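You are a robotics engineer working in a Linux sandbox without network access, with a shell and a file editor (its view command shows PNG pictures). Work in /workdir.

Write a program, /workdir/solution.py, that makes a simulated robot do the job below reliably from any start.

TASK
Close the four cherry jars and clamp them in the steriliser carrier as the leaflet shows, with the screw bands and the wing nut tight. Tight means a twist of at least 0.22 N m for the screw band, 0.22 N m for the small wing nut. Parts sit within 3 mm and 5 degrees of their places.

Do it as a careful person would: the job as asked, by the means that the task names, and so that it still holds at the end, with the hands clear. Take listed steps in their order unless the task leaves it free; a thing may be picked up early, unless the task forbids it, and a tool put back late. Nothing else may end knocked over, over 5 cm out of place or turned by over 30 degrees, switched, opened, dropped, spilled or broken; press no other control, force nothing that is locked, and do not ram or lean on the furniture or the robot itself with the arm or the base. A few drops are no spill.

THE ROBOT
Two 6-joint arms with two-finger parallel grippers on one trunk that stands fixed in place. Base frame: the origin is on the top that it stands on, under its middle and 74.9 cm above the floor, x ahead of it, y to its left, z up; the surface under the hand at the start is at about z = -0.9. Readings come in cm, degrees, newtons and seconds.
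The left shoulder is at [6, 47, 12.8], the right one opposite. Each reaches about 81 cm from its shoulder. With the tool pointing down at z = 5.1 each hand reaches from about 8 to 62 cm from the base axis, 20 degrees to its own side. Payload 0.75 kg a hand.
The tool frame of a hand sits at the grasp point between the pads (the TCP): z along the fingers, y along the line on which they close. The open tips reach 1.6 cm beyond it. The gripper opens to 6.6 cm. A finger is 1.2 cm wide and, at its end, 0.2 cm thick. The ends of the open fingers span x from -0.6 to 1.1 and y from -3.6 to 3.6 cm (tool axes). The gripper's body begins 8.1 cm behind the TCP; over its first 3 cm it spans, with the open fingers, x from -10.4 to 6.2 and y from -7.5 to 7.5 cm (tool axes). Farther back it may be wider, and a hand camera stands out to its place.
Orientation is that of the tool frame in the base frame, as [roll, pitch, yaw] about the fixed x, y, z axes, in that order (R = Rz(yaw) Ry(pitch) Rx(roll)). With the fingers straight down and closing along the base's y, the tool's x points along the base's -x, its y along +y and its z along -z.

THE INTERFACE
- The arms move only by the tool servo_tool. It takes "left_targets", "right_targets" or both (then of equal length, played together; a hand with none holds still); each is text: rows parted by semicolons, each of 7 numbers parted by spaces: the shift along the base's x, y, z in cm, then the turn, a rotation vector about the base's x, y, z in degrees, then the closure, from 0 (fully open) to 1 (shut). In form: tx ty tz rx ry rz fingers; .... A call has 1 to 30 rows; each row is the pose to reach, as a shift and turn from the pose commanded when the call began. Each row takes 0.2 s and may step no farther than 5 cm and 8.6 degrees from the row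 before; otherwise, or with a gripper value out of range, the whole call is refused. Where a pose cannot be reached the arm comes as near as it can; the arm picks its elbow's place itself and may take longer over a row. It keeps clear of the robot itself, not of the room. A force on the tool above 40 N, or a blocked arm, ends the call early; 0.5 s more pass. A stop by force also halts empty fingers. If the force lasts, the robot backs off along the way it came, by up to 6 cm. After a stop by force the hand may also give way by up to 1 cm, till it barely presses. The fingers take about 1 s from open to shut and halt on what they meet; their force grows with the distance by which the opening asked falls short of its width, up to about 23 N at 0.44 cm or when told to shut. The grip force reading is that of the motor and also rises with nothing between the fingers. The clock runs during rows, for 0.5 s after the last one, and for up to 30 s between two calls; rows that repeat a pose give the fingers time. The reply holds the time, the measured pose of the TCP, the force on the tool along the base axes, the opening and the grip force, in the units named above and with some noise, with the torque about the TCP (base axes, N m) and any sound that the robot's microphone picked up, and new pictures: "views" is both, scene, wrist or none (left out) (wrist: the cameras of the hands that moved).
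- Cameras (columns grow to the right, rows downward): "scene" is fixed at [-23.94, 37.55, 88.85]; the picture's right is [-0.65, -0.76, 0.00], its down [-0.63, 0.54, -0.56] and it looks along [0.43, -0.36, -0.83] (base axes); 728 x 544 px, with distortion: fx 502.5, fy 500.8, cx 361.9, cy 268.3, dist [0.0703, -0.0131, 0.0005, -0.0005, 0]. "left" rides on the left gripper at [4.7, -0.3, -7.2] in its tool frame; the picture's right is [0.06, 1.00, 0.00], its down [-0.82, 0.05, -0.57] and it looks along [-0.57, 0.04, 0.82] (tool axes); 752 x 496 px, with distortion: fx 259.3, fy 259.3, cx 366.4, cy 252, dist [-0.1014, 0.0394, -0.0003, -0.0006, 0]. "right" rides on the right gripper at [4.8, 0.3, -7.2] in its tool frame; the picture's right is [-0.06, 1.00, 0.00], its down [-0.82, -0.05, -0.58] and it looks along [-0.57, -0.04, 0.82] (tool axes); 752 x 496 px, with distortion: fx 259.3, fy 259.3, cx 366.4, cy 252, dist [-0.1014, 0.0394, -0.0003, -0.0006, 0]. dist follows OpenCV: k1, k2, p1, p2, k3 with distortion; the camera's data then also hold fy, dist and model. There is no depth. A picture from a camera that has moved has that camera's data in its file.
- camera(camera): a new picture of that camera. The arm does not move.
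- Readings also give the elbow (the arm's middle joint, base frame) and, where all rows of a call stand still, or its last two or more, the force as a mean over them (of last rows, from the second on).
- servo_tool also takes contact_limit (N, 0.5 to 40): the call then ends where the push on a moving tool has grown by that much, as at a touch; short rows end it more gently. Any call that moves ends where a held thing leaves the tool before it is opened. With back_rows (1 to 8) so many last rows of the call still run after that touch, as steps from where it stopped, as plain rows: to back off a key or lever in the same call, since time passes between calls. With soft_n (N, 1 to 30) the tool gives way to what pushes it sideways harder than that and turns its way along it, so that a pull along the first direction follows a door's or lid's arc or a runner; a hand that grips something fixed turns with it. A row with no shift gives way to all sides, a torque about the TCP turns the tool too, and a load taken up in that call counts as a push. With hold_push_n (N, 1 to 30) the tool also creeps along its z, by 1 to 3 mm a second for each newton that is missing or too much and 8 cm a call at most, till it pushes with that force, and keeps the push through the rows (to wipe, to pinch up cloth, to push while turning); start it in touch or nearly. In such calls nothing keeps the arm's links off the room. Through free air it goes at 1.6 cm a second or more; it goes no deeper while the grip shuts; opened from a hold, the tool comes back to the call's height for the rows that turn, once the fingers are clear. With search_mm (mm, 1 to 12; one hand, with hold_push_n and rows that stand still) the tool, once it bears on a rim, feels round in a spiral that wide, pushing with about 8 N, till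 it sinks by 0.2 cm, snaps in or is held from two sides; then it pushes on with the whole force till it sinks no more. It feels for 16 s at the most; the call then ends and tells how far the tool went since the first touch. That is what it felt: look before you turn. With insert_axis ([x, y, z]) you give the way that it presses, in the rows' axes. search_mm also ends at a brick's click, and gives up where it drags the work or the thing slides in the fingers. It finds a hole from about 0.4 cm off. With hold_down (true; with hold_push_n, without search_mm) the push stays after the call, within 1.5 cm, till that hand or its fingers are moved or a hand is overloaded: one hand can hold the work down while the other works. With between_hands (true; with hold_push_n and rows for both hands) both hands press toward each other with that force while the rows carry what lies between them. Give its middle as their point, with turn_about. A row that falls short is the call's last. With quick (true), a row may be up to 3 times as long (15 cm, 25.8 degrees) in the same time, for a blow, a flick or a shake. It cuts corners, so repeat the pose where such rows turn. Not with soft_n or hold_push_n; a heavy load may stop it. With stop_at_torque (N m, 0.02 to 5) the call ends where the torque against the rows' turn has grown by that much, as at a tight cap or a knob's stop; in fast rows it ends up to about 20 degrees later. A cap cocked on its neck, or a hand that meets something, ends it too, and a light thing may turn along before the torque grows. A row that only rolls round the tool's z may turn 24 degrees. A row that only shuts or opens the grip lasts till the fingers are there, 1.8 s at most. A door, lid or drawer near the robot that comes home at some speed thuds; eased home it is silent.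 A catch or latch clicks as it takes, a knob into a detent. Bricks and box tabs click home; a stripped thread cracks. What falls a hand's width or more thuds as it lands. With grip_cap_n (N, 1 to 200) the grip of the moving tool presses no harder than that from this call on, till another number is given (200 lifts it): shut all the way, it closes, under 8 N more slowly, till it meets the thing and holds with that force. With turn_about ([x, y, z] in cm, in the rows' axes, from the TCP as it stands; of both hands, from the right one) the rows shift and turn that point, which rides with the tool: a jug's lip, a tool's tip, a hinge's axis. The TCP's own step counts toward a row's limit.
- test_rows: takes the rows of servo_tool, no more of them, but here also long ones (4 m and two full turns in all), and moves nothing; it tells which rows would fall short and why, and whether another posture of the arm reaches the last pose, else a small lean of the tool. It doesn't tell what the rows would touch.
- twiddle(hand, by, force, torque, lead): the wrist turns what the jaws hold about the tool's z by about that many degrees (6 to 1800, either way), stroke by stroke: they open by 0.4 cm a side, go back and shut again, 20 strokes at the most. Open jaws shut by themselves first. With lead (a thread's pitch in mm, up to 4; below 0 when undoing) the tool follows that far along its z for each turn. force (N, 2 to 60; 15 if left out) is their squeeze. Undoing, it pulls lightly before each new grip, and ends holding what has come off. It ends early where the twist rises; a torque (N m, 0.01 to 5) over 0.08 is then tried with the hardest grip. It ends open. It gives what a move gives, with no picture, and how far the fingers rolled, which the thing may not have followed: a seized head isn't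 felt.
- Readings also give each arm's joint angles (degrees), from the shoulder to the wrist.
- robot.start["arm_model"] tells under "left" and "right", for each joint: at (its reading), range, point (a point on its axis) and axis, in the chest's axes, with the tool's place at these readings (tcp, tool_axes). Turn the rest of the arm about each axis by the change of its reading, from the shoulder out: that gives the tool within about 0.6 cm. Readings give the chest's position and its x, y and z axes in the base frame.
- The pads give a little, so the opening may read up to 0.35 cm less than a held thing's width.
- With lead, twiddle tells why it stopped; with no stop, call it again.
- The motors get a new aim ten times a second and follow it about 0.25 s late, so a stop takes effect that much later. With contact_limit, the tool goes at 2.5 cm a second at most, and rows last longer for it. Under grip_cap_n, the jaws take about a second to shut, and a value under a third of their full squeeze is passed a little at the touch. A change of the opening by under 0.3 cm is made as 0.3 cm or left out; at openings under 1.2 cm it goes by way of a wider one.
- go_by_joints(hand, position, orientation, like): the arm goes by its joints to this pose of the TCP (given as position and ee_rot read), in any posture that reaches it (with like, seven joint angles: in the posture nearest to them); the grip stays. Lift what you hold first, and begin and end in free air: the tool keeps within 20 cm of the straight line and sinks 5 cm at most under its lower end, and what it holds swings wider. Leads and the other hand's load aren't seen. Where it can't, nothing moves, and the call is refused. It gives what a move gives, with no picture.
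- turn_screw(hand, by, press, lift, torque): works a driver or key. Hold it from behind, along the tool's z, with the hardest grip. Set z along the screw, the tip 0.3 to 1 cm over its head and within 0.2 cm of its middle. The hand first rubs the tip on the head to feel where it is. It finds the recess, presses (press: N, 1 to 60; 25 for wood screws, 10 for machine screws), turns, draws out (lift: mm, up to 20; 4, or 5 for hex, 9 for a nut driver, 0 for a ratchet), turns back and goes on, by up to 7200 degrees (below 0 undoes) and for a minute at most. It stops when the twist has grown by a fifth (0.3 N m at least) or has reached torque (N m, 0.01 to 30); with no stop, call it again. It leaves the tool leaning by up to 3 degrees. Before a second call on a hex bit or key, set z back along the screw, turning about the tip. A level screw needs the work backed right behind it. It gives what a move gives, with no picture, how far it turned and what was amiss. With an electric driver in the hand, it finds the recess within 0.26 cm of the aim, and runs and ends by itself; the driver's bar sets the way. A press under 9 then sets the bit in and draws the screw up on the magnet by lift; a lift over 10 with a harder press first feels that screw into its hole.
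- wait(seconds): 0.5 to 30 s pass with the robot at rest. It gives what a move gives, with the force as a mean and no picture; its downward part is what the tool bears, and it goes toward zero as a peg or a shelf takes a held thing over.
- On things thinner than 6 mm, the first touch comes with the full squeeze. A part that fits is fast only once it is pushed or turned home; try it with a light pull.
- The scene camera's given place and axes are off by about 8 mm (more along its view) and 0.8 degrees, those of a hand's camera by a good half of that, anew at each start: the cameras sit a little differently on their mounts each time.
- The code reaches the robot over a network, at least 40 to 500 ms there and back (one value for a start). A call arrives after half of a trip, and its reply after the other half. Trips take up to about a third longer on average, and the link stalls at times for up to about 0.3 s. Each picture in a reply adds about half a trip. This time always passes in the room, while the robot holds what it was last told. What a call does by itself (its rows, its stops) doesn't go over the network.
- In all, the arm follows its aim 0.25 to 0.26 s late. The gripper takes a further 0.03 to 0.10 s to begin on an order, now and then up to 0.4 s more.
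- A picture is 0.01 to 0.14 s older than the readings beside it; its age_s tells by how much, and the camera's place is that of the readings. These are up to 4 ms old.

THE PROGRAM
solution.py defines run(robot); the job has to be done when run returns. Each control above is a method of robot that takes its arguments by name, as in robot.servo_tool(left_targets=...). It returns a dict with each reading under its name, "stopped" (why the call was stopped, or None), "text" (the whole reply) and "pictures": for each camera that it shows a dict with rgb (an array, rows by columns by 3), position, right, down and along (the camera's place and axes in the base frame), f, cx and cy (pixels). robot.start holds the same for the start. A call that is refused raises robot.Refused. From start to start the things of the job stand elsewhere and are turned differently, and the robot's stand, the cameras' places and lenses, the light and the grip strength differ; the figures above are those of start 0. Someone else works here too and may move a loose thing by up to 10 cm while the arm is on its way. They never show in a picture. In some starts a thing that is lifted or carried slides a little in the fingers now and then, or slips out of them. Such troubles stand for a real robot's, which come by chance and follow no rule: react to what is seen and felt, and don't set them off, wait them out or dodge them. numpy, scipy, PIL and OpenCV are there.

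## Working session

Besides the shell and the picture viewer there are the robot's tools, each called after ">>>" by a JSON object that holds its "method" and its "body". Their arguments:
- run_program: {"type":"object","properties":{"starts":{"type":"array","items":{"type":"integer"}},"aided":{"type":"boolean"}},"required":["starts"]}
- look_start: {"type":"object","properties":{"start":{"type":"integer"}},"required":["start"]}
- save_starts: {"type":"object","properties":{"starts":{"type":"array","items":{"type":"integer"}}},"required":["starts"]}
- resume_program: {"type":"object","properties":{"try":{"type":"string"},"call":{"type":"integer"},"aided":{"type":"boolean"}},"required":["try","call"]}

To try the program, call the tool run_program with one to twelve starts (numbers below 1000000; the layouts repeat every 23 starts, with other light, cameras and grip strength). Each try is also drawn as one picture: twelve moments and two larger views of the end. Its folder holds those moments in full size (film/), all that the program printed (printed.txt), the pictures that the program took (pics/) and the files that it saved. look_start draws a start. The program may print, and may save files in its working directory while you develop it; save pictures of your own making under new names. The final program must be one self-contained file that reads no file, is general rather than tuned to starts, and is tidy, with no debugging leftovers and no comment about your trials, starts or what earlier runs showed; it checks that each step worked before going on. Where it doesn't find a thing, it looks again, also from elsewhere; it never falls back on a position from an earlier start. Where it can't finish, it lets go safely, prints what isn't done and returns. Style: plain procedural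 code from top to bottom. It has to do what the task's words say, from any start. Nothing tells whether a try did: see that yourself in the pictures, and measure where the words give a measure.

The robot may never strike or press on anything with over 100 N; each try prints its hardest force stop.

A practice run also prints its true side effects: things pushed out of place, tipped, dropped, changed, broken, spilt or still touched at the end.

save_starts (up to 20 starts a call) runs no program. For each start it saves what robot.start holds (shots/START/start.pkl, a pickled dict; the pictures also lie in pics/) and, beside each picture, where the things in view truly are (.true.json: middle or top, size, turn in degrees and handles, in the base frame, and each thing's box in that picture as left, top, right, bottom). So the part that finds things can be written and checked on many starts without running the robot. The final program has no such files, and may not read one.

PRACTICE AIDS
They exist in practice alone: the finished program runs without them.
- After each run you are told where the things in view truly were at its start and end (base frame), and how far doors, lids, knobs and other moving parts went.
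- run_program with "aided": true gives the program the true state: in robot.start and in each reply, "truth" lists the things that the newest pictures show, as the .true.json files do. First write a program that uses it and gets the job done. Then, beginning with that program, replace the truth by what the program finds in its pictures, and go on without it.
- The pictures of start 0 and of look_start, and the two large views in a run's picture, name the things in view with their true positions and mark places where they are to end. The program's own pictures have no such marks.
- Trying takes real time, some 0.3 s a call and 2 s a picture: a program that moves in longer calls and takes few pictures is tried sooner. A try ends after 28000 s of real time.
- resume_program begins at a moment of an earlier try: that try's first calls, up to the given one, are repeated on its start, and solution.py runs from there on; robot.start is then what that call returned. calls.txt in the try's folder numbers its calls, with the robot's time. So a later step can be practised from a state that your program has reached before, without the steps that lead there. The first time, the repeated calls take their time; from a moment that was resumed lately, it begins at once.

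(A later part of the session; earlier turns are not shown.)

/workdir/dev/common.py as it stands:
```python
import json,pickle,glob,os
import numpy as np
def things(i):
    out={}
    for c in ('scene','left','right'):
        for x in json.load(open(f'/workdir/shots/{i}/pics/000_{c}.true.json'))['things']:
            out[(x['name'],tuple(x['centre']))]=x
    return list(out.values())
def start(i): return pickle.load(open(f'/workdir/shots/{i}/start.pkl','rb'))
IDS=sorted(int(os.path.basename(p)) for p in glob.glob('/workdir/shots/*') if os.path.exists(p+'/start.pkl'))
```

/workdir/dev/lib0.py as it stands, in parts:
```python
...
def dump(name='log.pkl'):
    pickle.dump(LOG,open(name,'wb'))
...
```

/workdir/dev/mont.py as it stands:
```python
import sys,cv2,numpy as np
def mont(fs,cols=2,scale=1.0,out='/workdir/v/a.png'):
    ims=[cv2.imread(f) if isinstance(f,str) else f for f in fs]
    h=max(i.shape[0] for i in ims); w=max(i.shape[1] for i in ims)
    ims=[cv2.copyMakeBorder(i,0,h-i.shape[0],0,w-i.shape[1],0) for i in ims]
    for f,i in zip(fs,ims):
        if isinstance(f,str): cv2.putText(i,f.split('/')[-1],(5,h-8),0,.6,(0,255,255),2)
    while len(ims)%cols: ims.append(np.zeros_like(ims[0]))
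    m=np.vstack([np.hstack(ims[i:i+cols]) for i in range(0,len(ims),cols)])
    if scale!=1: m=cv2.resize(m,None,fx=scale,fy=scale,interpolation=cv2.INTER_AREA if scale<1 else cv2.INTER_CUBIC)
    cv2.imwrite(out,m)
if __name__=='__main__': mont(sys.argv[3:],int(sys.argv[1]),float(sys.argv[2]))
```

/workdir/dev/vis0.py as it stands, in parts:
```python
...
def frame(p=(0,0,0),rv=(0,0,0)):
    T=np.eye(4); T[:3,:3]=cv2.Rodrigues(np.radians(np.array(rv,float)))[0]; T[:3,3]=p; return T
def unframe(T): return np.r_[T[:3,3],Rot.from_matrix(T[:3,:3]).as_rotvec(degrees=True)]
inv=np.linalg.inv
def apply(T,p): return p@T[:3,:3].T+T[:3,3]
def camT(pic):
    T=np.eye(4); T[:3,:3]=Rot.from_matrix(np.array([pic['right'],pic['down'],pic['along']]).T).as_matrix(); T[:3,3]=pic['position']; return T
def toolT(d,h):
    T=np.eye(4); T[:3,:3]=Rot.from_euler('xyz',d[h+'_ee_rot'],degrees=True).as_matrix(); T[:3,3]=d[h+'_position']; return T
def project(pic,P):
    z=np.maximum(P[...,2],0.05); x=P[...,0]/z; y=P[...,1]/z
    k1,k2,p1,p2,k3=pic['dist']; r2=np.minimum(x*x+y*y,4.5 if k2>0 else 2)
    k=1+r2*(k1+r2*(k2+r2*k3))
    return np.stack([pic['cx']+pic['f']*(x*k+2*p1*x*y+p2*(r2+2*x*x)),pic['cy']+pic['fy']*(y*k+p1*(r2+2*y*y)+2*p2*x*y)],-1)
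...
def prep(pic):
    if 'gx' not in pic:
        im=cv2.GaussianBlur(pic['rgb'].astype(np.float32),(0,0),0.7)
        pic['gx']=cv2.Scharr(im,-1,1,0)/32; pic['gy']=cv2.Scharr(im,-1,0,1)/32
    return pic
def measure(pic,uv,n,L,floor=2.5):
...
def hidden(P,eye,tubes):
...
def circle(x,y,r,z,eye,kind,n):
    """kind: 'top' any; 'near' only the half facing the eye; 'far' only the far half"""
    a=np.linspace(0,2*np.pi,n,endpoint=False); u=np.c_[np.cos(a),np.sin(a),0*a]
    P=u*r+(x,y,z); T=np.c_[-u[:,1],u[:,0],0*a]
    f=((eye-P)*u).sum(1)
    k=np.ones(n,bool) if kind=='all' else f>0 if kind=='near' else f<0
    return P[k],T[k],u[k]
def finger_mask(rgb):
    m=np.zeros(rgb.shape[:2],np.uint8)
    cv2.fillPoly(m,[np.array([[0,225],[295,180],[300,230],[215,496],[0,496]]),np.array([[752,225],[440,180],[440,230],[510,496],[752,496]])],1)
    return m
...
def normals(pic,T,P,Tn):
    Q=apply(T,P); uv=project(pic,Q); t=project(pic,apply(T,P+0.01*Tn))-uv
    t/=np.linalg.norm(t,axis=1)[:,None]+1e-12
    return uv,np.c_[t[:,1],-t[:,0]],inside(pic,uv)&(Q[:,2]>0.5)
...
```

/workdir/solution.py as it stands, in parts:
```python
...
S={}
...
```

View /workdir/v/a.png

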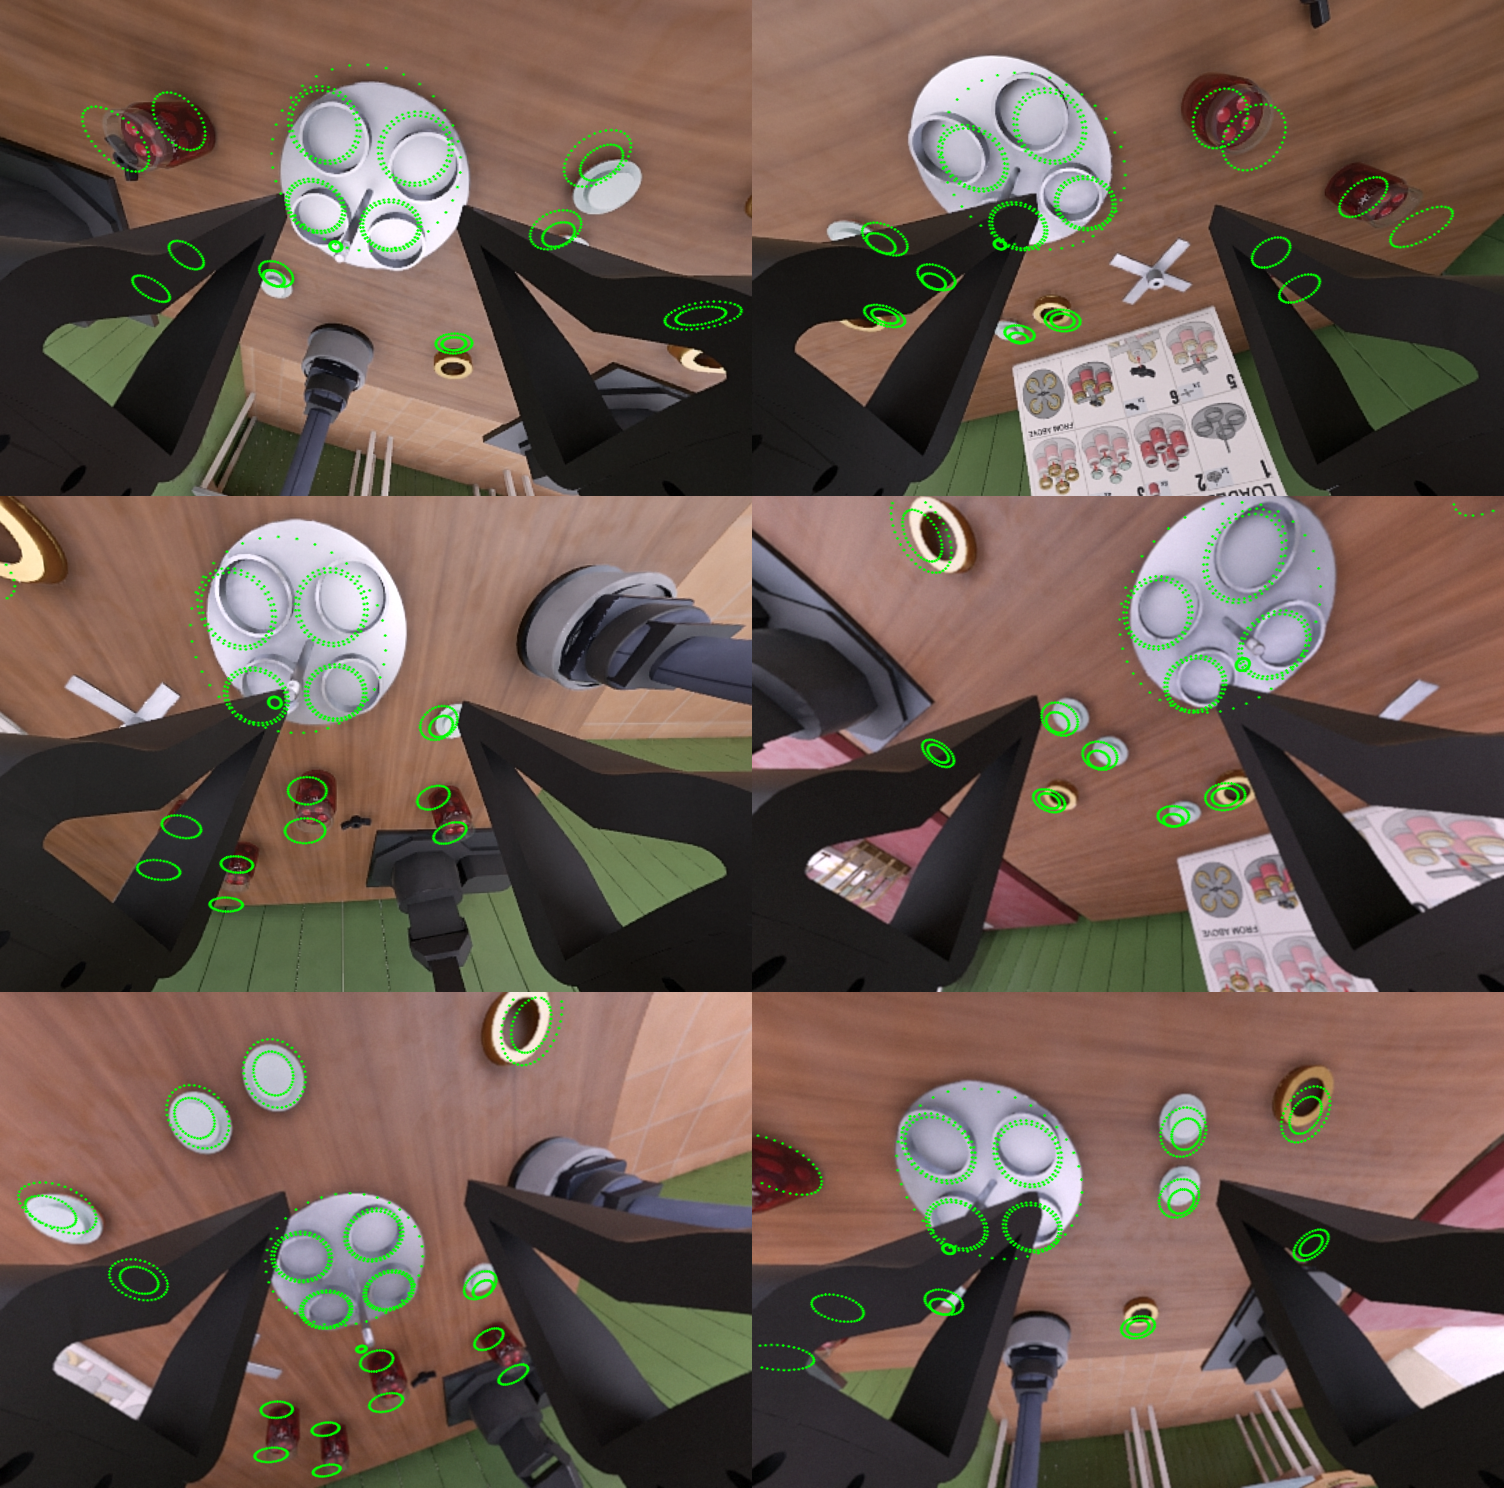

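```bash
cd /workdir/dev; cat > ba.py <<'E'
from common import *
from vis0 import *
from mont import mont
import sys, itertools
from scipy.sparse import lil_matrix
G=dict(pr=9.75,pz=0.4,wd=4.2,wi=3.0,wo=3.3,wz=1.9,rr=0.4,sr=2.5,sz=1.1,sz0=0.6,kr=1.55,br=2.8,bi=1.85,bz=1.65,bb=2.9,bbz=0.1)
def circles(n,g):
    if 'carrier' in n:
        return [(0,0,g['pr'],g['pz'],'far',120),(0,0,g['pr'],g['pz'],'near',120)]+[(a*g['wd'],b*g['wd'],r,g['wz'],k,48) for a in (1,-1) for b in (1,-1) for r,k in ((g['wi'],'far'),(g['wo'],'near'))]
    if 'stopper' in n: return [(0,0,g['sr'],g['sz'],'far',40),(0,0,g['sr'],g['sz0'],'near',40)]
    if 'band' in n: return [(0,0,g['br'],g['bz'],'all',36),(0,0,g['bi'],g['bz'],'all',28)]
    return []
def tubes(n,g):
    if 'carrier' in n: return [(a*g['wd'],b*g['wd'],g['wi'],g['wo'],0,g['wz']) for a in (1,-1) for b in (1,-1)]+[(0,0,0,0.5,0,12.5)]
    return []
def samples(C,pic,objs,g):
    out=[]
    for j,(name,o) in enumerate(objs):
        T=inv(C)@frame(o[:3],[0,0,o[3]]); eye=inv(T)[:3,3]
        for ci,c in enumerate(circles(name,g)):
            P,Tn,u=circle(*c[:4],eye,*c[4:])
            if not len(P): continue
            uv,n,ok=normals(pic,T,P,Tn); ok&=~hidden(P,eye,tubes(name,g))
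            if ok.sum()>2: out.append(dict(j=j,ci=ci,u=u[ok],uv=uv[ok],n=n[ok],W=apply(C@T,P[ok])))
    return out
def campose(C,pic,objs,g,coarse=True):
    if coarse:
        prep(pic); s=samples(C,pic,objs,g); W=np.vstack([a['W'] for a in s]); n=np.vstack([a['n'] for a in s]); Q=apply(inv(C),W)
        gx=cv2.GaussianBlur(pic['gx'],(0,0),1.5); gy=cv2.GaussianBlur(pic['gy'],(0,0),1.5)
        best=(-1,0)
        for rz in np.arange(-5,5.1,1):
          for dz in (-1.2,-.6,0,.6,1.2):
            rv=np.array([(a,b,rz) for a in np.arange(-7,7.1,.5) for b in np.arange(-7,7.1,.5)])
            R=Rot.from_rotvec(rv,degrees=True).as_matrix()
            uv=project(pic,np.einsum('kij,nj->kni',R,Q[::2]+[0,0,dz])).astype(np.float32)
            e=cv2.remap(gx,uv[...,0],uv[...,1],1)*n[None,::2,0,None]+cv2.remap(gy,uv[...,0],uv[...,1],1)*n[None,::2,1,None]
            sc=np.minimum(np.linalg.norm(e,axis=2),25).mean(1); k=sc.argmax()
            if sc[k]>best[0]: best=(sc[k],frame([0,0,dz],rv[k]))
        C=C@inv(best[1])
    for Ls in ((8,6,4,3,2) if coarse else (3,2)):
        s=samples(C,pic,objs,g); W,n,uv=[np.vstack([a[k] for a in s]) for k in ('W','n','uv')]
        off,w=measure(pic,uv,n,Ls); tg=(uv*n).sum(1)+off
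        f=lambda x:np.r_[w*((project(pic,apply(inv(C@frame(x[:3],x[3:])),W))*n).sum(1)-tg),x*0.3]
        r=least_squares(f,np.zeros(6),loss='cauchy',f_scale=Ls/4); C=C@frame(r.x[:3],r.x[3:])
    return C,np.median(abs(r.fun)),len(w)
if __name__=='__main__':
    run,st=sys.argv[1],int(sys.argv[2])
    L=pickle.load(open(f'../runs/{run}/log.pkl','rb'))
    th=things(st); z0=th[0]['foot_top_z'][0]
    objs=[(t['name'],np.array([*t['centre'][:2],z0,t['yaw']])) for t in th if circles(t['name'],G)]
    V=[]
    for i,d in enumerate(L):
        for h in ('left','right'):
            if h in d['pictures'] and d.get(h+'_grip_width',0)>6.5:
                pic=d['pictures'][h]; pic['mask']=finger_mask(pic['rgb'])
                try: C,e,n=campose(camT(pic),pic,objs,G)
                except ValueError: continue
                for k in ('gx','gy'): pic.pop(k)
                if n>120: V.append(dict(i=i,h=h,pic=pic,C=C,d=d))
    keys=['pz','wd','wi','wo','wz','sr','sz','sz0','br','bi','pr']; o0=np.array([o for _,o in objs])
    for it in range(4):
        obs=[]
        for k,v in enumerate(V):
            v['C'],v['e'],v['n']=campose(v['C'],v['pic'],objs,G,False)
            for a in samples(v['C'],v['pic'],objs,G):
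                off,w=measure(v['pic'],a['uv'],a['n'],3 if it<2 else 2); a.update(k=k,tg=(a['uv']*a['n']).sum(1)+off,w=w); obs.append(a)
        cat=lambda k:np.concatenate([a[k] if np.ndim(a[k]) else np.full(len(a['w']),a[k]) for a in obs])
        K,J,CI,U,N,TG,Wt=[cat(k) for k in ('k','j','ci','u','n','tg','w')]
        ng,no=len(keys),len(objs)
        def f(x):
            g=dict(G,**dict(zip(keys,x[:ng]))); o=o0.copy(); o[:,[0,1,3]]+=x[ng:ng+3*no].reshape(-1,3); dc=x[ng+3*no:].reshape(-1,6)
            cc=np.zeros((no,10,4))
            for j,(nm,_) in enumerate(objs):
                c=[q[:4] for q in circles(nm,g)]; cc[j,:len(c)]=c
            c=cc[J,CI]; P=U*c[:,2:3]+c[:,[0,1,3]]
            To=np.array([frame(q[:3],[0,0,q[3]]) for q in o]); Tc=np.array([inv(v['C']@frame(q[:3],q[3:])) for v,q in zip(V,dc)])
            T=(Tc[:,None]@To[None])[K,J]; Q=np.einsum('nij,nj->ni',T[:,:3,:3],P)+T[:,:3,3]
            r=Wt*((project(V[0]['pic'],Q)*N).sum(1)-TG)
            return np.r_[r/np.sqrt(1+(r/0.7)**2)**0.5,(x[ng:ng+3*no].reshape(-1,3)*[60,60,3]).ravel()]
        x=np.r_[[G[k] for k in keys],(np.array([o for _,o in objs])-o0)[:,[0,1,3]].ravel(),np.zeros(6*len(V))]
        sp=np.zeros((len(K)+3*no,len(x)),bool); sp[:,:ng+3*no]=1
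        for q in range(6): sp[np.arange(len(K)),ng+3*no+6*K+q]=1
        r=least_squares(f,x,jac_sparsity=sp,x_scale='jac',max_nfev=12); x=r.x
        G.update(zip(keys,x[:ng])); o=o0.copy(); o[:,[0,1,3]]+=x[ng:ng+3*no].reshape(-1,3); objs=[(n,q) for (n,_),q in zip(objs,o)]
        for v,q in zip(V,x[ng+3*no:].reshape(-1,6)): v['C']=v['C']@frame(q[:3],q[3:])
        print(it,np.median(abs(r.fun)),{k:round(float(G[k]),2) for k in keys})
    print((o-o0).T)
    for v in V:
        T=toolT(v['d'],v['h']); D=v['C']@inv(camT(v['pic']))
        print(v['i'],v['h'],'%.2f'%v['e'],v['n'],'tcp err',apply(D,T[:3,3])-T[:3,3],'rot',unframe(D)[3:],v['d'][v['h']+'_joint angles'])
    pickle.dump(dict(V=[{k:(v[k] if k!='d' else {a:b for a,b in v[k].items() if a!='pictures'}) for k in v if k!='pic'}|dict(C0=camT(v['pic'])) for v in V],model=L[0]['arm_model'],G=G,objs=objs),open(f'ba_{run}.pkl','wb'))
E
time python3 ba.py 004_start0 0
```

```text
0 0.21015183983460306 {'pz': 0.68, 'wd': 4.2, 'wi': 2.88, 'wo': 3.22, 'wz': 2.38, 'sr': 2.49, 'sz': 1.19, 'sz0': 1.01, 'br': 2.83, 'bi': 1.82, 'pr': 9.72}
1 0.18411788426814232 {'pz': 0.69, 'wd': 4.2, 'wi': 2.88, 'wo': 3.2, 'wz': 2.38, 'sr': 2.49, 'sz': 1.18, 'sz0': 1.05, 'br': 2.83, 'bi': 1.83, 'pr': 9.72}
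2 0.18242858989240643 {'pz': 0.69, 'wd': 4.2, 'wi': 2.88, 'wo': 3.2, 'wz': 2.38, 'sr': 2.49, 'sz': 1.18, 'sz0': 1.05, 'br': 2.83, 'bi': 1.83, 'pr': 9.72}
3 0.18363421980227562 {'pz': 0.69, 'wd': 4.2, 'wi': 2.88, 'wo': 3.2, 'wz': 2.38, 'sr': 2.49, 'sz': 1.18, 'sz0': 1.05, 'br': 2.83, 'bi': 1.83, 'pr': 9.72}
[[ 0.   -0.01 -0.05  0.02 -0.   -0.01  0.02  0.01  0.01]
 [ 0.01  0.01 -0.03 -0.03 -0.01  0.   -0.    0.04 -0.01]
 [ 0.    0.    0.    0.    0.    0.    0.    0.    0.  ]
 [-0.    0.   -0.    0.   -0.   -0.    0.    0.    0.28]]
0 left 0.18 214 tcp err [ 0.71 -0.01 -0.29] rot [ 3.52 -1.67  0.66] [53.4, 22.9, 0.0, 63.9, 0.1, 94.6, 52.8]
0 right 0.15 431 tcp err [ 0.18 -0.86  0.42] rot [ 0.33  0.89 -1.6 ] [50.6, 10.2, 0.0, 68.6, 0.0, 102.6, 50.3]
3 left 0.17 351 tcp err [-0.09  0.25 -0.45] rot [ 3.74 -3.48  1.99] [58.3, 52.0, 0.0, 16.1, 1.1, 120.3, -109.3]
4 left 0.17 506 tcp err [ 0.18  0.07 -0.34] rot [ 4.05 -3.01  0.82] [53.7, 22.6, 0.0, 62.3, 1.1, 86.8, -76.5]
5 left 0.16 485 tcp err [ 0.24 -0.08 -0.03] rot [ 4.   -3.48  1.07] [58.2, 21.5, 0.0, 62.0, -8.1, 102.0, -32.0]
6 left 0.20 326 tcp err [ 0.42  0.02 -0.13] rot [ 3.87 -3.2   0.06] [58.2, 13.2, 0.0, 85.2, -5.2, 88.3, 4.3]
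7 left 0.15 291 tcp err [ 0.51 -0.13 -0.14] rot [ 3.45 -3.22  0.27] [64.3, 4.6, 0.0, 90.6, -4.4, 84.9, 45.7]
8 left 0.15 218 tcp err [ 0.67 -0.15 -0.21] rot [ 3.29 -3.3   0.4 ] [66.0, 22.6, 0.0, 70.0, -3.0, 98.3, 81.0]
9 left 0.13 250 tcp err [ 0.64 -0.09 -0.51] rot [ 3.24 -3.65  0.73] [66.8, 29.7, 0.0, 56.5, 8.1, 111.5, 117.9]
10 left 0.14 286 tcp err [ 0.54  0.1  -0.59] rot [ 2.82 -3.71  0.95] [66.9, 29.8, 0.0, 52.1, 7.6, 101.0, 158.8]
11 left 0.14 323 tcp err [ 0.53  0.05 -0.57] rot [ 3.11 -3.63  0.96] [64.9, 29.8, 0.0, 52.3, 6.1, 98.9, 174.8]
16 left 0.15 273 tcp err [ 0.71 -0.15 -0.27] rot [ 2.61 -3.75  0.35] [74.0, 22.3, 0.0, 71.4, -4.1, 95.4, 97.6]
18 left 0.19 421 tcp err [-0.13  0.16  0.04] rot [ 2.94 -3.28  2.27] [53.2, 51.5, 0.0, 11.8, -1.4, 109.4, -94.4]
19 left 0.14 370 tcp err [ 0.16 -0.07 -0.23] rot [ 4.56 -1.82  1.04] [34.4, 16.6, 0.0, 64.7, -1.4, 94.8, -63.1]
22 left 0.19 183 tcp err [0.71 0.13 0.2 ] rot [ 3.87 -2.94  0.29] [55.2, -16.3, 0.0, 111.4, -9.0, 89.5, 8.8]
25 left 0.16 523 tcp err [ 0.38 -0.03 -0.06] rot [ 3.87 -3.2   0.83] [59.4, 3.6, 0.0, 83.7, -4.4, 90.3, -15.1]
27 right 0.19 451 tcp err [-0.13 -0.98  0.62] rot [-0.83  0.93 -1.15] [65.9, 52.1, 0.0, 15.7, 4.7, 115.9, 134.1]
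28 right 0.19 485 tcp err [ 0.25 -1.06  0.71] rot [-0.4   0.79 -1.38] [68.5, 37.6, 0.0, 35.7, 0.7, 115.2, 95.6]
29 right 0.17 367 tcp err [ 0.51 -0.9   0.53] rot [ 0.32  1.12 -1.78] [70.6, 16.7, 0.0, 75.7, -3.9, 86.2, 57.3]
30 right 0.17 405 tcp err [ 0.72 -0.59  0.52] rot [ 0.27  1.93 -1.65] [63.4, 10.2, 0.0, 79.7, 5.3, 85.7, 14.9]
31 right 0.15 394 tcp err [ 0.61 -0.2   0.5 ] rot [ 0.    1.81 -1.7 ] [58.9, 16.3, 0.0, 76.7, 6.8, 95.4, -23.7]
32 right 0.14 480 tcp err [ 0.44 -0.05  0.46] rot [ 0.16  2.15 -1.79] [59.1, 16.8, 0.0, 67.4, -2.6, 100.4, -59.9]
33 right 0.14 420 tcp err [ 0.07 -0.06  0.35] rot [ 0.19  1.95 -2.06] [59.3, 22.7, 0.0, 57.3, -12.3, 103.9, -96.7]
34 right 0.16 380 tcp err [-0.17 -0.14  0.41] rot [-0.37  2.05 -1.84] [57.3, 35.5, 0.0, 41.3, -6.5, 107.3, -137.7]
35 right 0.19 495 tcp err [-0.33 -0.45  0.38] rot [-0.5   1.67 -1.9 ] [63.8, 35.6, 0.0, 40.6, -10.4, 102.7, -171.4]
41 right 0.16 357 tcp err [ 0.55 -0.87  0.57] rot [ 0.18  1.17 -1.74] [69.8, 17.1, 0.0, 75.3, -1.3, 88.2, 53.5]
43 right 0.20 391 tcp err [-0.3  -0.09  0.24] rot [-0.13  2.13 -1.52] [45.9, 49.4, 0.0, 15.5, -5.6, 114.1, -140.5]
44 right 0.20 457 tcp err [-0.01  0.32  0.21] rot [ 0.58  2.07 -1.77] [25.8, 23.8, 0.0, 49.9, -8.4, 106.8, -124.2]
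45 right 0.28 547 tcp err [0.3  0.64 0.24] rot [ 1.03  1.83 -2.02] [0.4, -2.5, 0.0, 98.4, -7.1, 84.1, -121.5]
46 right 0.26 520 tcp err [0.41 0.7  0.52] rot [ 1.13  1.56 -1.76] [-5.4, -28.3, 0.0, 106.5, -8.2, 102.6, -111.0]
47 right 0.24 476 tcp err [0.36 0.28 0.32] rot [ 0.54  2.01 -2.05] [34.5, -15.9, 0.0, 110.1, -6.6, 92.3, -72.9]
48 right 0.25 455 tcp err [ 0.55 -0.14  0.47] rot [ 0.29  1.95 -1.62] [54.0, -32.8, 0.0, 111.7, -0.9, 109.0, -29.4]
49 right 0.26 433 tcp err [ 0.64 -0.39  0.51] rot [ 0.19  1.78 -1.67] [69.7, -19.8, 0.0, 108.5, 0.9, 93.3, 0.1]
50 right 0.17 469 tcp err [0.25 0.03 0.33] rot [ 0.43  1.96 -1.89] [47.9, 5.4, 0.0, 76.5, -6.4, 104.0, -75.9]
51 right 0.23 264 tcp err [ 0.47 -0.06  0.52] rot [ 1.19  1.3  -1.63] [-1.9, -24.4, 0.0, 101.3, 0.7, 102.5, -18.8]
real	1m2.983s
user	1m5.902s
sys	0m6.910s
```

```bash
cd /workdir/dev; cat > km.py <<'E'
from vis0 import *
import pickle,sys
def about(p,a,deg):
    T=frame(rv=np.array(a)/np.linalg.norm(a)*deg); T[:3,3]=p-T[:3,:3]@p; return T
def chain(m,q):
    T=frame([0,0,12.8]); out=[]
    for j in (0,1,3,4,5,6):
        out.append((apply(T,np.array(m['point'][j])),T[:3,:3]@m['axis'][j]))
        T=T@about(np.array(m['point'][j]),m['axis'][j],q[j]-m['at'][j])
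    E=np.eye(4); E[:3,:3]=np.array(m['tool_axes']).T; E[:3,3]=m['tcp']
    return T@E,out
if __name__=='__main__':
  B=pickle.load(open(sys.argv[1],'rb'))
  for h in ('left','right'):
    m=B['model'][h]; V=[v for v in B['V'] if v['h']==h]
    for v in V:
        v['q']=np.array(v['d'][h+'_joint angles']); v['F'],v['ax']=chain(m,v['q']); v['T']=toolT(v['d'],h)
    print(h,'fk vs read',np.std([unframe(inv(v['F'])@v['T']) for v in V],0))
    Ms=np.array([unframe(inv(v['T'])@v['C0']) for v in V]); print('mount',Ms.mean(0),Ms.std(0)); M=frame(Ms.mean(0)[:3],Ms.mean(0)[3:])
    sg=np.sign(m['axis'][6][2])
    def model(x,v):
        T=v['C0']@inv(M); D=np.eye(4)
        dq=x[6:12].copy()
        for k,j in enumerate((1,2,4)):
            p,a=v['ax'][j]; w=v['ax'][4][0] if j<4 else T[:3,3]; dq[j]+=x[18+k]*np.cross(w-p,[0,0,-1])@a/30
        for (p,a),d in zip(v['ax'],dq): D=D@about(p,a,d)
        Z=frame(rv=[0,0,sg*v['q'][6]])
        return frame(x[21:24],x[24:27])@D@T@Z@frame(x[12:15],x[15:18])@inv(Z)@frame(M[:3,3]+x[:3],x[3:6])@frame(-M[:3,3])@M
    for name,use in (('mount+dq',[*range(12)]),('mount+bend',[*range(6),*range(12,18)]),('mount+dq+bend',[*range(18)]),('mount+dq+base',[*range(12),21,22,23]),('+flex',[*range(21)]),('+base',[*range(27)])):
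        def res(y):
            x=np.zeros(27); x[use]=y; o=[]
            for v in V:
                C=model(x,v); D=v['C']@inv(C); p=v['T'][:3,3]; o.append(np.r_[apply(D,p)-p,unframe(D)[3:]])
            return np.array(o)
        r=least_squares(lambda y:np.r_[(res(y)*[10,10,10,4,4,4]).ravel(),y*0.2],np.zeros(len(use)))
        print(name,'rms',np.sqrt((res(r.x)**2).mean(0)),'x',r.x)
E
python3 km.py ba_004_start0.pkl
```

```text
left fk vs read [0.02 0.02 0.02 0.03 0.05 0.07]
mount [  4.65  -0.32  -7.18 -28.06 -26.5   83.69] [0.01 0.01 0.02 0.13 0.12 0.05]
mount+dq rms [0.08 0.11 0.16 0.25 0.24 0.12] x [-0.17 -0.27 -0.59 -0.16  0.53 -1.    1.36  1.19 -0.15 -4.45  0.36  0.84]
mount+bend rms [0.14 0.12 0.2  0.29 0.27 0.71] x [-0.22 -0.22  0.11 -0.19  0.33 -0.51 -0.17  0.39  0.08 -4.46  1.38 -0.53]
mount+dq+bend rms [0.08 0.1  0.12 0.24 0.25 0.09] x [-0.16 -0.27 -0.04 -0.16  0.52 -0.42  1.41  0.44  0.01 -4.24  0.01  1.   -0.09  0.07 -0.04 -0.24  1.02 -0.44]
mount+dq+base rms [0.09 0.08 0.15 0.24 0.24 0.1 ] x [-0.13 -0.29 -0.08 -0.15  0.53 -0.71  1.45  0.69 -0.06 -4.45  0.82  1.18  0.19 -0.26  0.14]
+flex rms [0.08 0.1  0.09 0.18 0.2  0.1 ] x [-0.16 -0.26 -0.04 -0.05  0.54 -0.28  1.31  0.14 -5.84 -4.3  -0.07  1.17  0.03 -0.02 -0.04 -0.22  1.17 -0.3   0.3   5.65 -1.21]
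+base rms [0.08 0.09 0.09 0.15 0.19 0.07] x [-0.15 -0.24 -0.09 -0.05  0.6  -0.32  0.67  0.75 -5.1  -4.25  0.34  0.98  0.12 -0.16 -0.09  0.27  1.05 -0.34  0.26  4.67 -1.   -0.07 -0.04 -0.15 -0.25 -0.78 -0.61]
right fk vs read [0.02 0.02 0.03 0.05 0.05 0.04]
mount [  4.62   0.38  -7.02 -26.85 -28.49  90.28] [0.01 0.01 0.01 0.14 0.1  0.05]
mount+dq rms [0.14 0.15 0.08 0.25 0.22 0.08] x [-0.19 -0.6  -0.19 -0.42 -0.41  0.43 -0.94  0.18 -0.77  1.25  1.59  0.44]
mount+bend rms [0.17 0.22 0.11 0.26 0.21 0.16] x [-0.25 -0.49 -0.21 -0.47 -0.47  0.81  0.32 -0.25 -0.21 -1.24  1.06  0.77]
mount+dq+bend rms [0.14 0.15 0.08 0.26 0.22 0.06] x [-0.18 -0.62 -0.05 -0.41 -0.41  0.26 -1.05  0.09 -0.83  0.91  0.57  0.21  0.35  0.2  -0.06 -0.32  1.19  0.21]
mount+dq+base rms [0.05 0.05 0.09 0.27 0.2  0.09] x [-0.2  -0.47 -0.   -0.44 -0.45  0.27 -0.29 -0.13 -0.76  1.28  1.95  1.23  0.55 -0.14 -0.03]
+flex rms [0.11 0.15 0.07 0.25 0.19 0.06] x [-0.15 -0.59 -0.15 -0.37 -0.46  0.32 -1.05  1.12  2.13  0.9   0.55  0.11  0.42  0.2  -0.16 -0.32  0.84  0.27 -0.5  -3.03 -0.94]
+base rms [0.05 0.03 0.05 0.08 0.12 0.05] x [-0.15 -0.43 -0.04 -0.34 -0.57  0.39 -0.26  0.24 -0.14  0.79  0.92  0.75  0.52  0.1  -0.04 -0.09  0.59  0.35 -0.3  -0.68  0.39  0.34 -0.09  0.09 -0.18  0.7   0.01]
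```

```bash
cd /workdir; cat > dev/lib1.py <<'E'
import pickle, time
import numpy as np, cv2
from scipy.spatial.transform import Rotation as Rot
np.set_printoptions(precision=2,suppress=True,linewidth=220)
inv=np.linalg.inv
LOG=[]; S={}
J=[0,1,3,4,5,6]
def frame(p=(0,0,0),rv=(0,0,0)):
    T=np.eye(4); T[:3,:3]=cv2.Rodrigues(np.radians(np.array(rv,float)))[0]; T[:3,3]=p; return T
def rotvec(R): return Rot.from_matrix(R[:3,:3]).as_rotvec(degrees=True)
def diff(A,B): return np.r_[A[:3,3]-B[:3,3],rotvec(A[:3,:3]@B[:3,:3].T)]
def moved(T,d):
    U=frame(rv=d[3:6])@T if len(d)>3 else T.copy(); U[:3,3]=T[:3,3]+d[:3]; return U
def apply(T,p): return p@T[:3,:3].T+T[:3,3]
def about(p,a,deg):
    T=frame(rv=np.array(a)/np.linalg.norm(a)*deg); T[:3,3]=p-T[:3,:3]@p; return T
def chain(h,q):
    m=S['model'][h]; T=frame([0,0,12.8]); out=[]
    for j,a in zip(J,q):
        out.append((apply(T,np.array(m['point'][j])),T[:3,:3]@m['axis'][j]))
        T=T@about(np.array(m['point'][j]),m['axis'][j],a-m['at'][j])
    E=np.eye(4); E[:3,:3]=Rot.from_matrix(np.array(m['tool_axes']).T).as_matrix(); E[:3,3]=m['tcp']
    return T@E,out
def fk(h,q): return chain(h,q)[0]
def jac(h,q):
    T,ax=chain(h,q); return np.array([np.r_[np.radians(np.cross(a,T[:3,3]-p)),a] for p,a in ax]).T
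def ik(h,T,q,f=fk):
    q=np.array(q,float)
    for i in range(40):
        e=diff(T,f(h,q))
        if abs(e).max()<2e-3: break
        Jm=jac(h,q); d=np.linalg.solve(Jm.T@Jm+1e-5*np.eye(6),Jm.T@e); q+=d*min(1,15/abs(d).max())
    return q
def readT(h,r=None):
    r=r or S['r']; T=np.eye(4); T[:3,:3]=Rot.from_euler('xyz',r[h+'_ee_rot'],degrees=True).as_matrix(); T[:3,3]=r[h+'_position']; return T
def readq(h,r=None):
    r=r or S['r']; return ik(h,readT(h,r),np.array(r[h+'_joint angles'])[J])
def note(r,tag='',**kw):
    if 'clock' in r: S['r']=r
    LOG.append(dict(r,tag=tag,**kw)); return r
def dump(name='log.pkl'): pickle.dump(LOG,open(name,'wb'))
def rows(ds,g): return ';'.join(' '.join('%.3f'%v for v in [*d,g]) for d in ds)
E
cat > dev/e2.py <<'E'
def run(robot):
    note(robot.start); S['model']=robot.start['arm_model']
    rng=np.random.default_rng(1)
    cmd={};q={}
    for h in ('left','right'):
        cmd[h]=readT(h); cmd[h][:3,:3]=np.diag([-1,1,-1.]); q[h]=ik(h,cmd[h],readq(h))
    def go(qs,n=1,hold=1,tag=''):
        kw={}
        for h in qs:
            T=fk(h,qs[h]); d=diff(T,cmd[h]); kw[h+'_targets']=rows([d*t/n for t in range(1,n+1)]+[d]*hold,0); cmd[h]=T; q[h]=qs[h]
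        return note(robot.servo_tool(**kw),tag,qc={h:q[h].copy() for h in q})
    try:
        go({'left':ik('left',moved(cmd['left'],[-3,4,-5]),q['left']),'right':ik('right',moved(cmd['right'],[-3,-12,-14]),q['right'])},8)
        for s in (1,-1,1):
            for i in range(14): go({h:q[h]+s*0.12 for h in q},tag='ramp')
        for i in range(4): note(robot.wait(seconds=2),'wait',qc={h:q[h].copy() for h in q})
        for i in range(4): go(dict(q),hold=8,tag='hold')
        q0=dict(q)
        for i in range(30): go({h:q0[h]+rng.normal(0,0.7,6) for h in q},2,tag='rand')
        for i in range(12): go({h:q0[h]+rng.normal(0,2,6)*[1,.5,.5,1,1,1] for h in q},4,tag='big')
    finally: dump()
E
cat dev/lib1.py dev/e2.py > solution.py
```

```text
(no output)
```

>>> {"method": "run_program", "body": {"starts": [0], "aided": true}}

```text
start 0: the program ran to its end; ended at 119 s after 93 calls; force stops 0; side effects: none; picture: runs/005_start0/film.png
truly, at the start (base frame, cm): small cherry jar middle [27.0, 24.0, 2.7], turned -29.0 degrees; glass stopper middle [9.7, 12.1, 0.0], turned 5.0 degrees; small cherry jar middle [41.2, 42.2, 2.7], turned 117.0 degrees; glass stopper middle [51.5, -11.2, 0.0], turned 162.0 degrees; small cherry jar middle [47.1, 30.8, 2.7], turned 66.0 degrees; glass stopper middle [36.0, -15.7, 0.0], turned -10.0 degrees; small cherry jar middle [6.6, 27.0, 2.7], turned -125.0 degrees; glass stopper middle [28.6, -17.4, 0.0], turned -96.0 degrees; hold-down cross middle [48.3, 14.6, 0.2], turned -48.0 degrees; screw band middle [24.1, -40.5, -0.1], turned -132.0 degrees; screw band middle [5.9, -17.0, -0.1], turned -101.0 degrees; screw band middle [49.7, -2.3, -0.1], turned 10.0 degrees; screw band middle [40.2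, -28.8, -0.1], turned -85.0 degrees; small wing nut middle [20.8, 32.8, 0.0], turned 16.0 degrees; steriliser carrier middle [27.3, 3.9, 5.3], turned -87.0 degrees; leaflet middle [72.1, 3.6, 12.3], turned -85.0 degrees
truly, at the end (base frame, cm): small cherry jar middle [27.0, 24.0, 2.7], turned -29.0 degrees; glass stopper middle [9.7, 12.1, 0.0], turned 5.0 degrees; small cherry jar middle [41.2, 42.2, 2.7], turned 117.0 degrees; glass stopper middle [51.5, -11.2, 0.0], turned 162.0 degrees; glass stopper middle [36.0, -15.7, 0.0], turned -10.0 degrees; small cherry jar middle [6.6, 27.0, 2.7], turned -125.0 degrees; glass stopper middle [28.6, -17.4, 0.0], turned -96.0 degrees; hold-down cross middle [48.3, 14.6, 0.2], turned -48.0 degrees; screw band middle [24.1, -40.5, -0.1], turned -132.0 degrees; screw band middle [5.9, -17.0, -0.1], turned -101.0 degrees; screw band middle [49.7, -2.3, -0.1], turned 10.0 degrees; screw band middle [40.2, -28.8, -0.1], turned -85.0 degrees; small wing nut middle [20.8, 32.8, 0.0], turned 16.0 degrees; steriliser carrier middle [27.3, 3.9, 5.3], turned -87.0 degrees
```

```bash
cd /workdir/dev; python3 -c "import matplotlib; print(matplotlib.__version__)"; cat > t2.py <<'E'
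from lib1 import *
L=pickle.load(open('../runs/005_start0/log.pkl','rb')); S['model']=L[0]['arm_model']
im=np.full((1020,1500,3),255,np.uint8)
for k,h in enumerate(('left','right')):
    Q=np.array([readq(h,d) for d in L[1:]]); C=np.array([d['qc'][h] for d in L[1:]])
    tau=np.array([jac(h,q).T@np.r_[np.array(d[h+'_wrist_force'])*0.573,d[h+'_wrist_torque']] for q,d in zip(Q,L[1:])])
    E=C-Q
    for j in range(6):
        a=np.polyfit(E[:,j],tau[:,j],1); print(h,j,'Nm/deg %.2f zero at %.2f resid %.3f deg'%(a[0],-a[1]/a[0],np.std(np.polyval(a,E[:,j])-tau[:,j])/a[0]),'range',E[:,j].min().round(2),E[:,j].max().round(2))
        y0=85+170*j; x0=750*k
        for g in (-1,-.5,0,.5,1): cv2.line(im,(x0,int(y0-g*70)),(x0+740,int(y0-g*70)),(210,210,210) if g else (0,0,0))
        for i in range(1,len(Q)):
            dq=Q[i,j]-Q[i-1,j]
            cv2.circle(im,(x0+i*8,int(y0-70*E[i,j])),3,(0,0,255) if dq>0.06 else (255,0,0) if dq<-0.06 else (0,160,0),-1)
cv2.imwrite('../v/a.png',im)
E
python3 t2.py
```

```text
left 0 Nm/deg -0.52 zero at 0.04 resid -0.350 deg range -0.41 0.43
left 1 Nm/deg -0.97 zero at -0.38 resid -0.473 deg range -1.22 0.57
left 2 Nm/deg -1.60 zero at 0.76 resid -0.508 deg range -0.06 1.49
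left 3 Nm/deg -0.22 zero at -0.11 resid -0.581 deg range -0.39 0.32
left 4 Nm/deg -1.06 zero at -1.71 resid -0.469 deg range -2.07 -1.13
left 5 Nm/deg -0.20 zero at 0.47 resid -0.200 deg range -0.21 1.14
right 0 Nm/deg -0.26 zero at -0.15 resid -0.510 deg range -0.64 0.58
right 1 Nm/deg -0.89 zero at 0.09 resid -0.394 deg range -0.68 0.64
right 2 Nm/deg -1.83 zero at 0.42 resid -0.291 deg range -0.44 1.27
right 3 Nm/deg -0.30 zero at -0.01 resid -0.390 deg range -0.34 0.49
right 4 Nm/deg -0.35 zero at -1.83 resid -1.175 deg range -2.09 -1.1
right 5 Nm/deg -0.12 zero at 0.13 resid -0.360 deg range -0.5 0.76Traceback (most recent call last):
  File "<string>", line 1, in <module>
    import matplotlib; print(matplotlib.__version__)
    ^^^^^^^^^^^^^^^^^
ModuleNotFoundError: No module named 'matplotlib'
```

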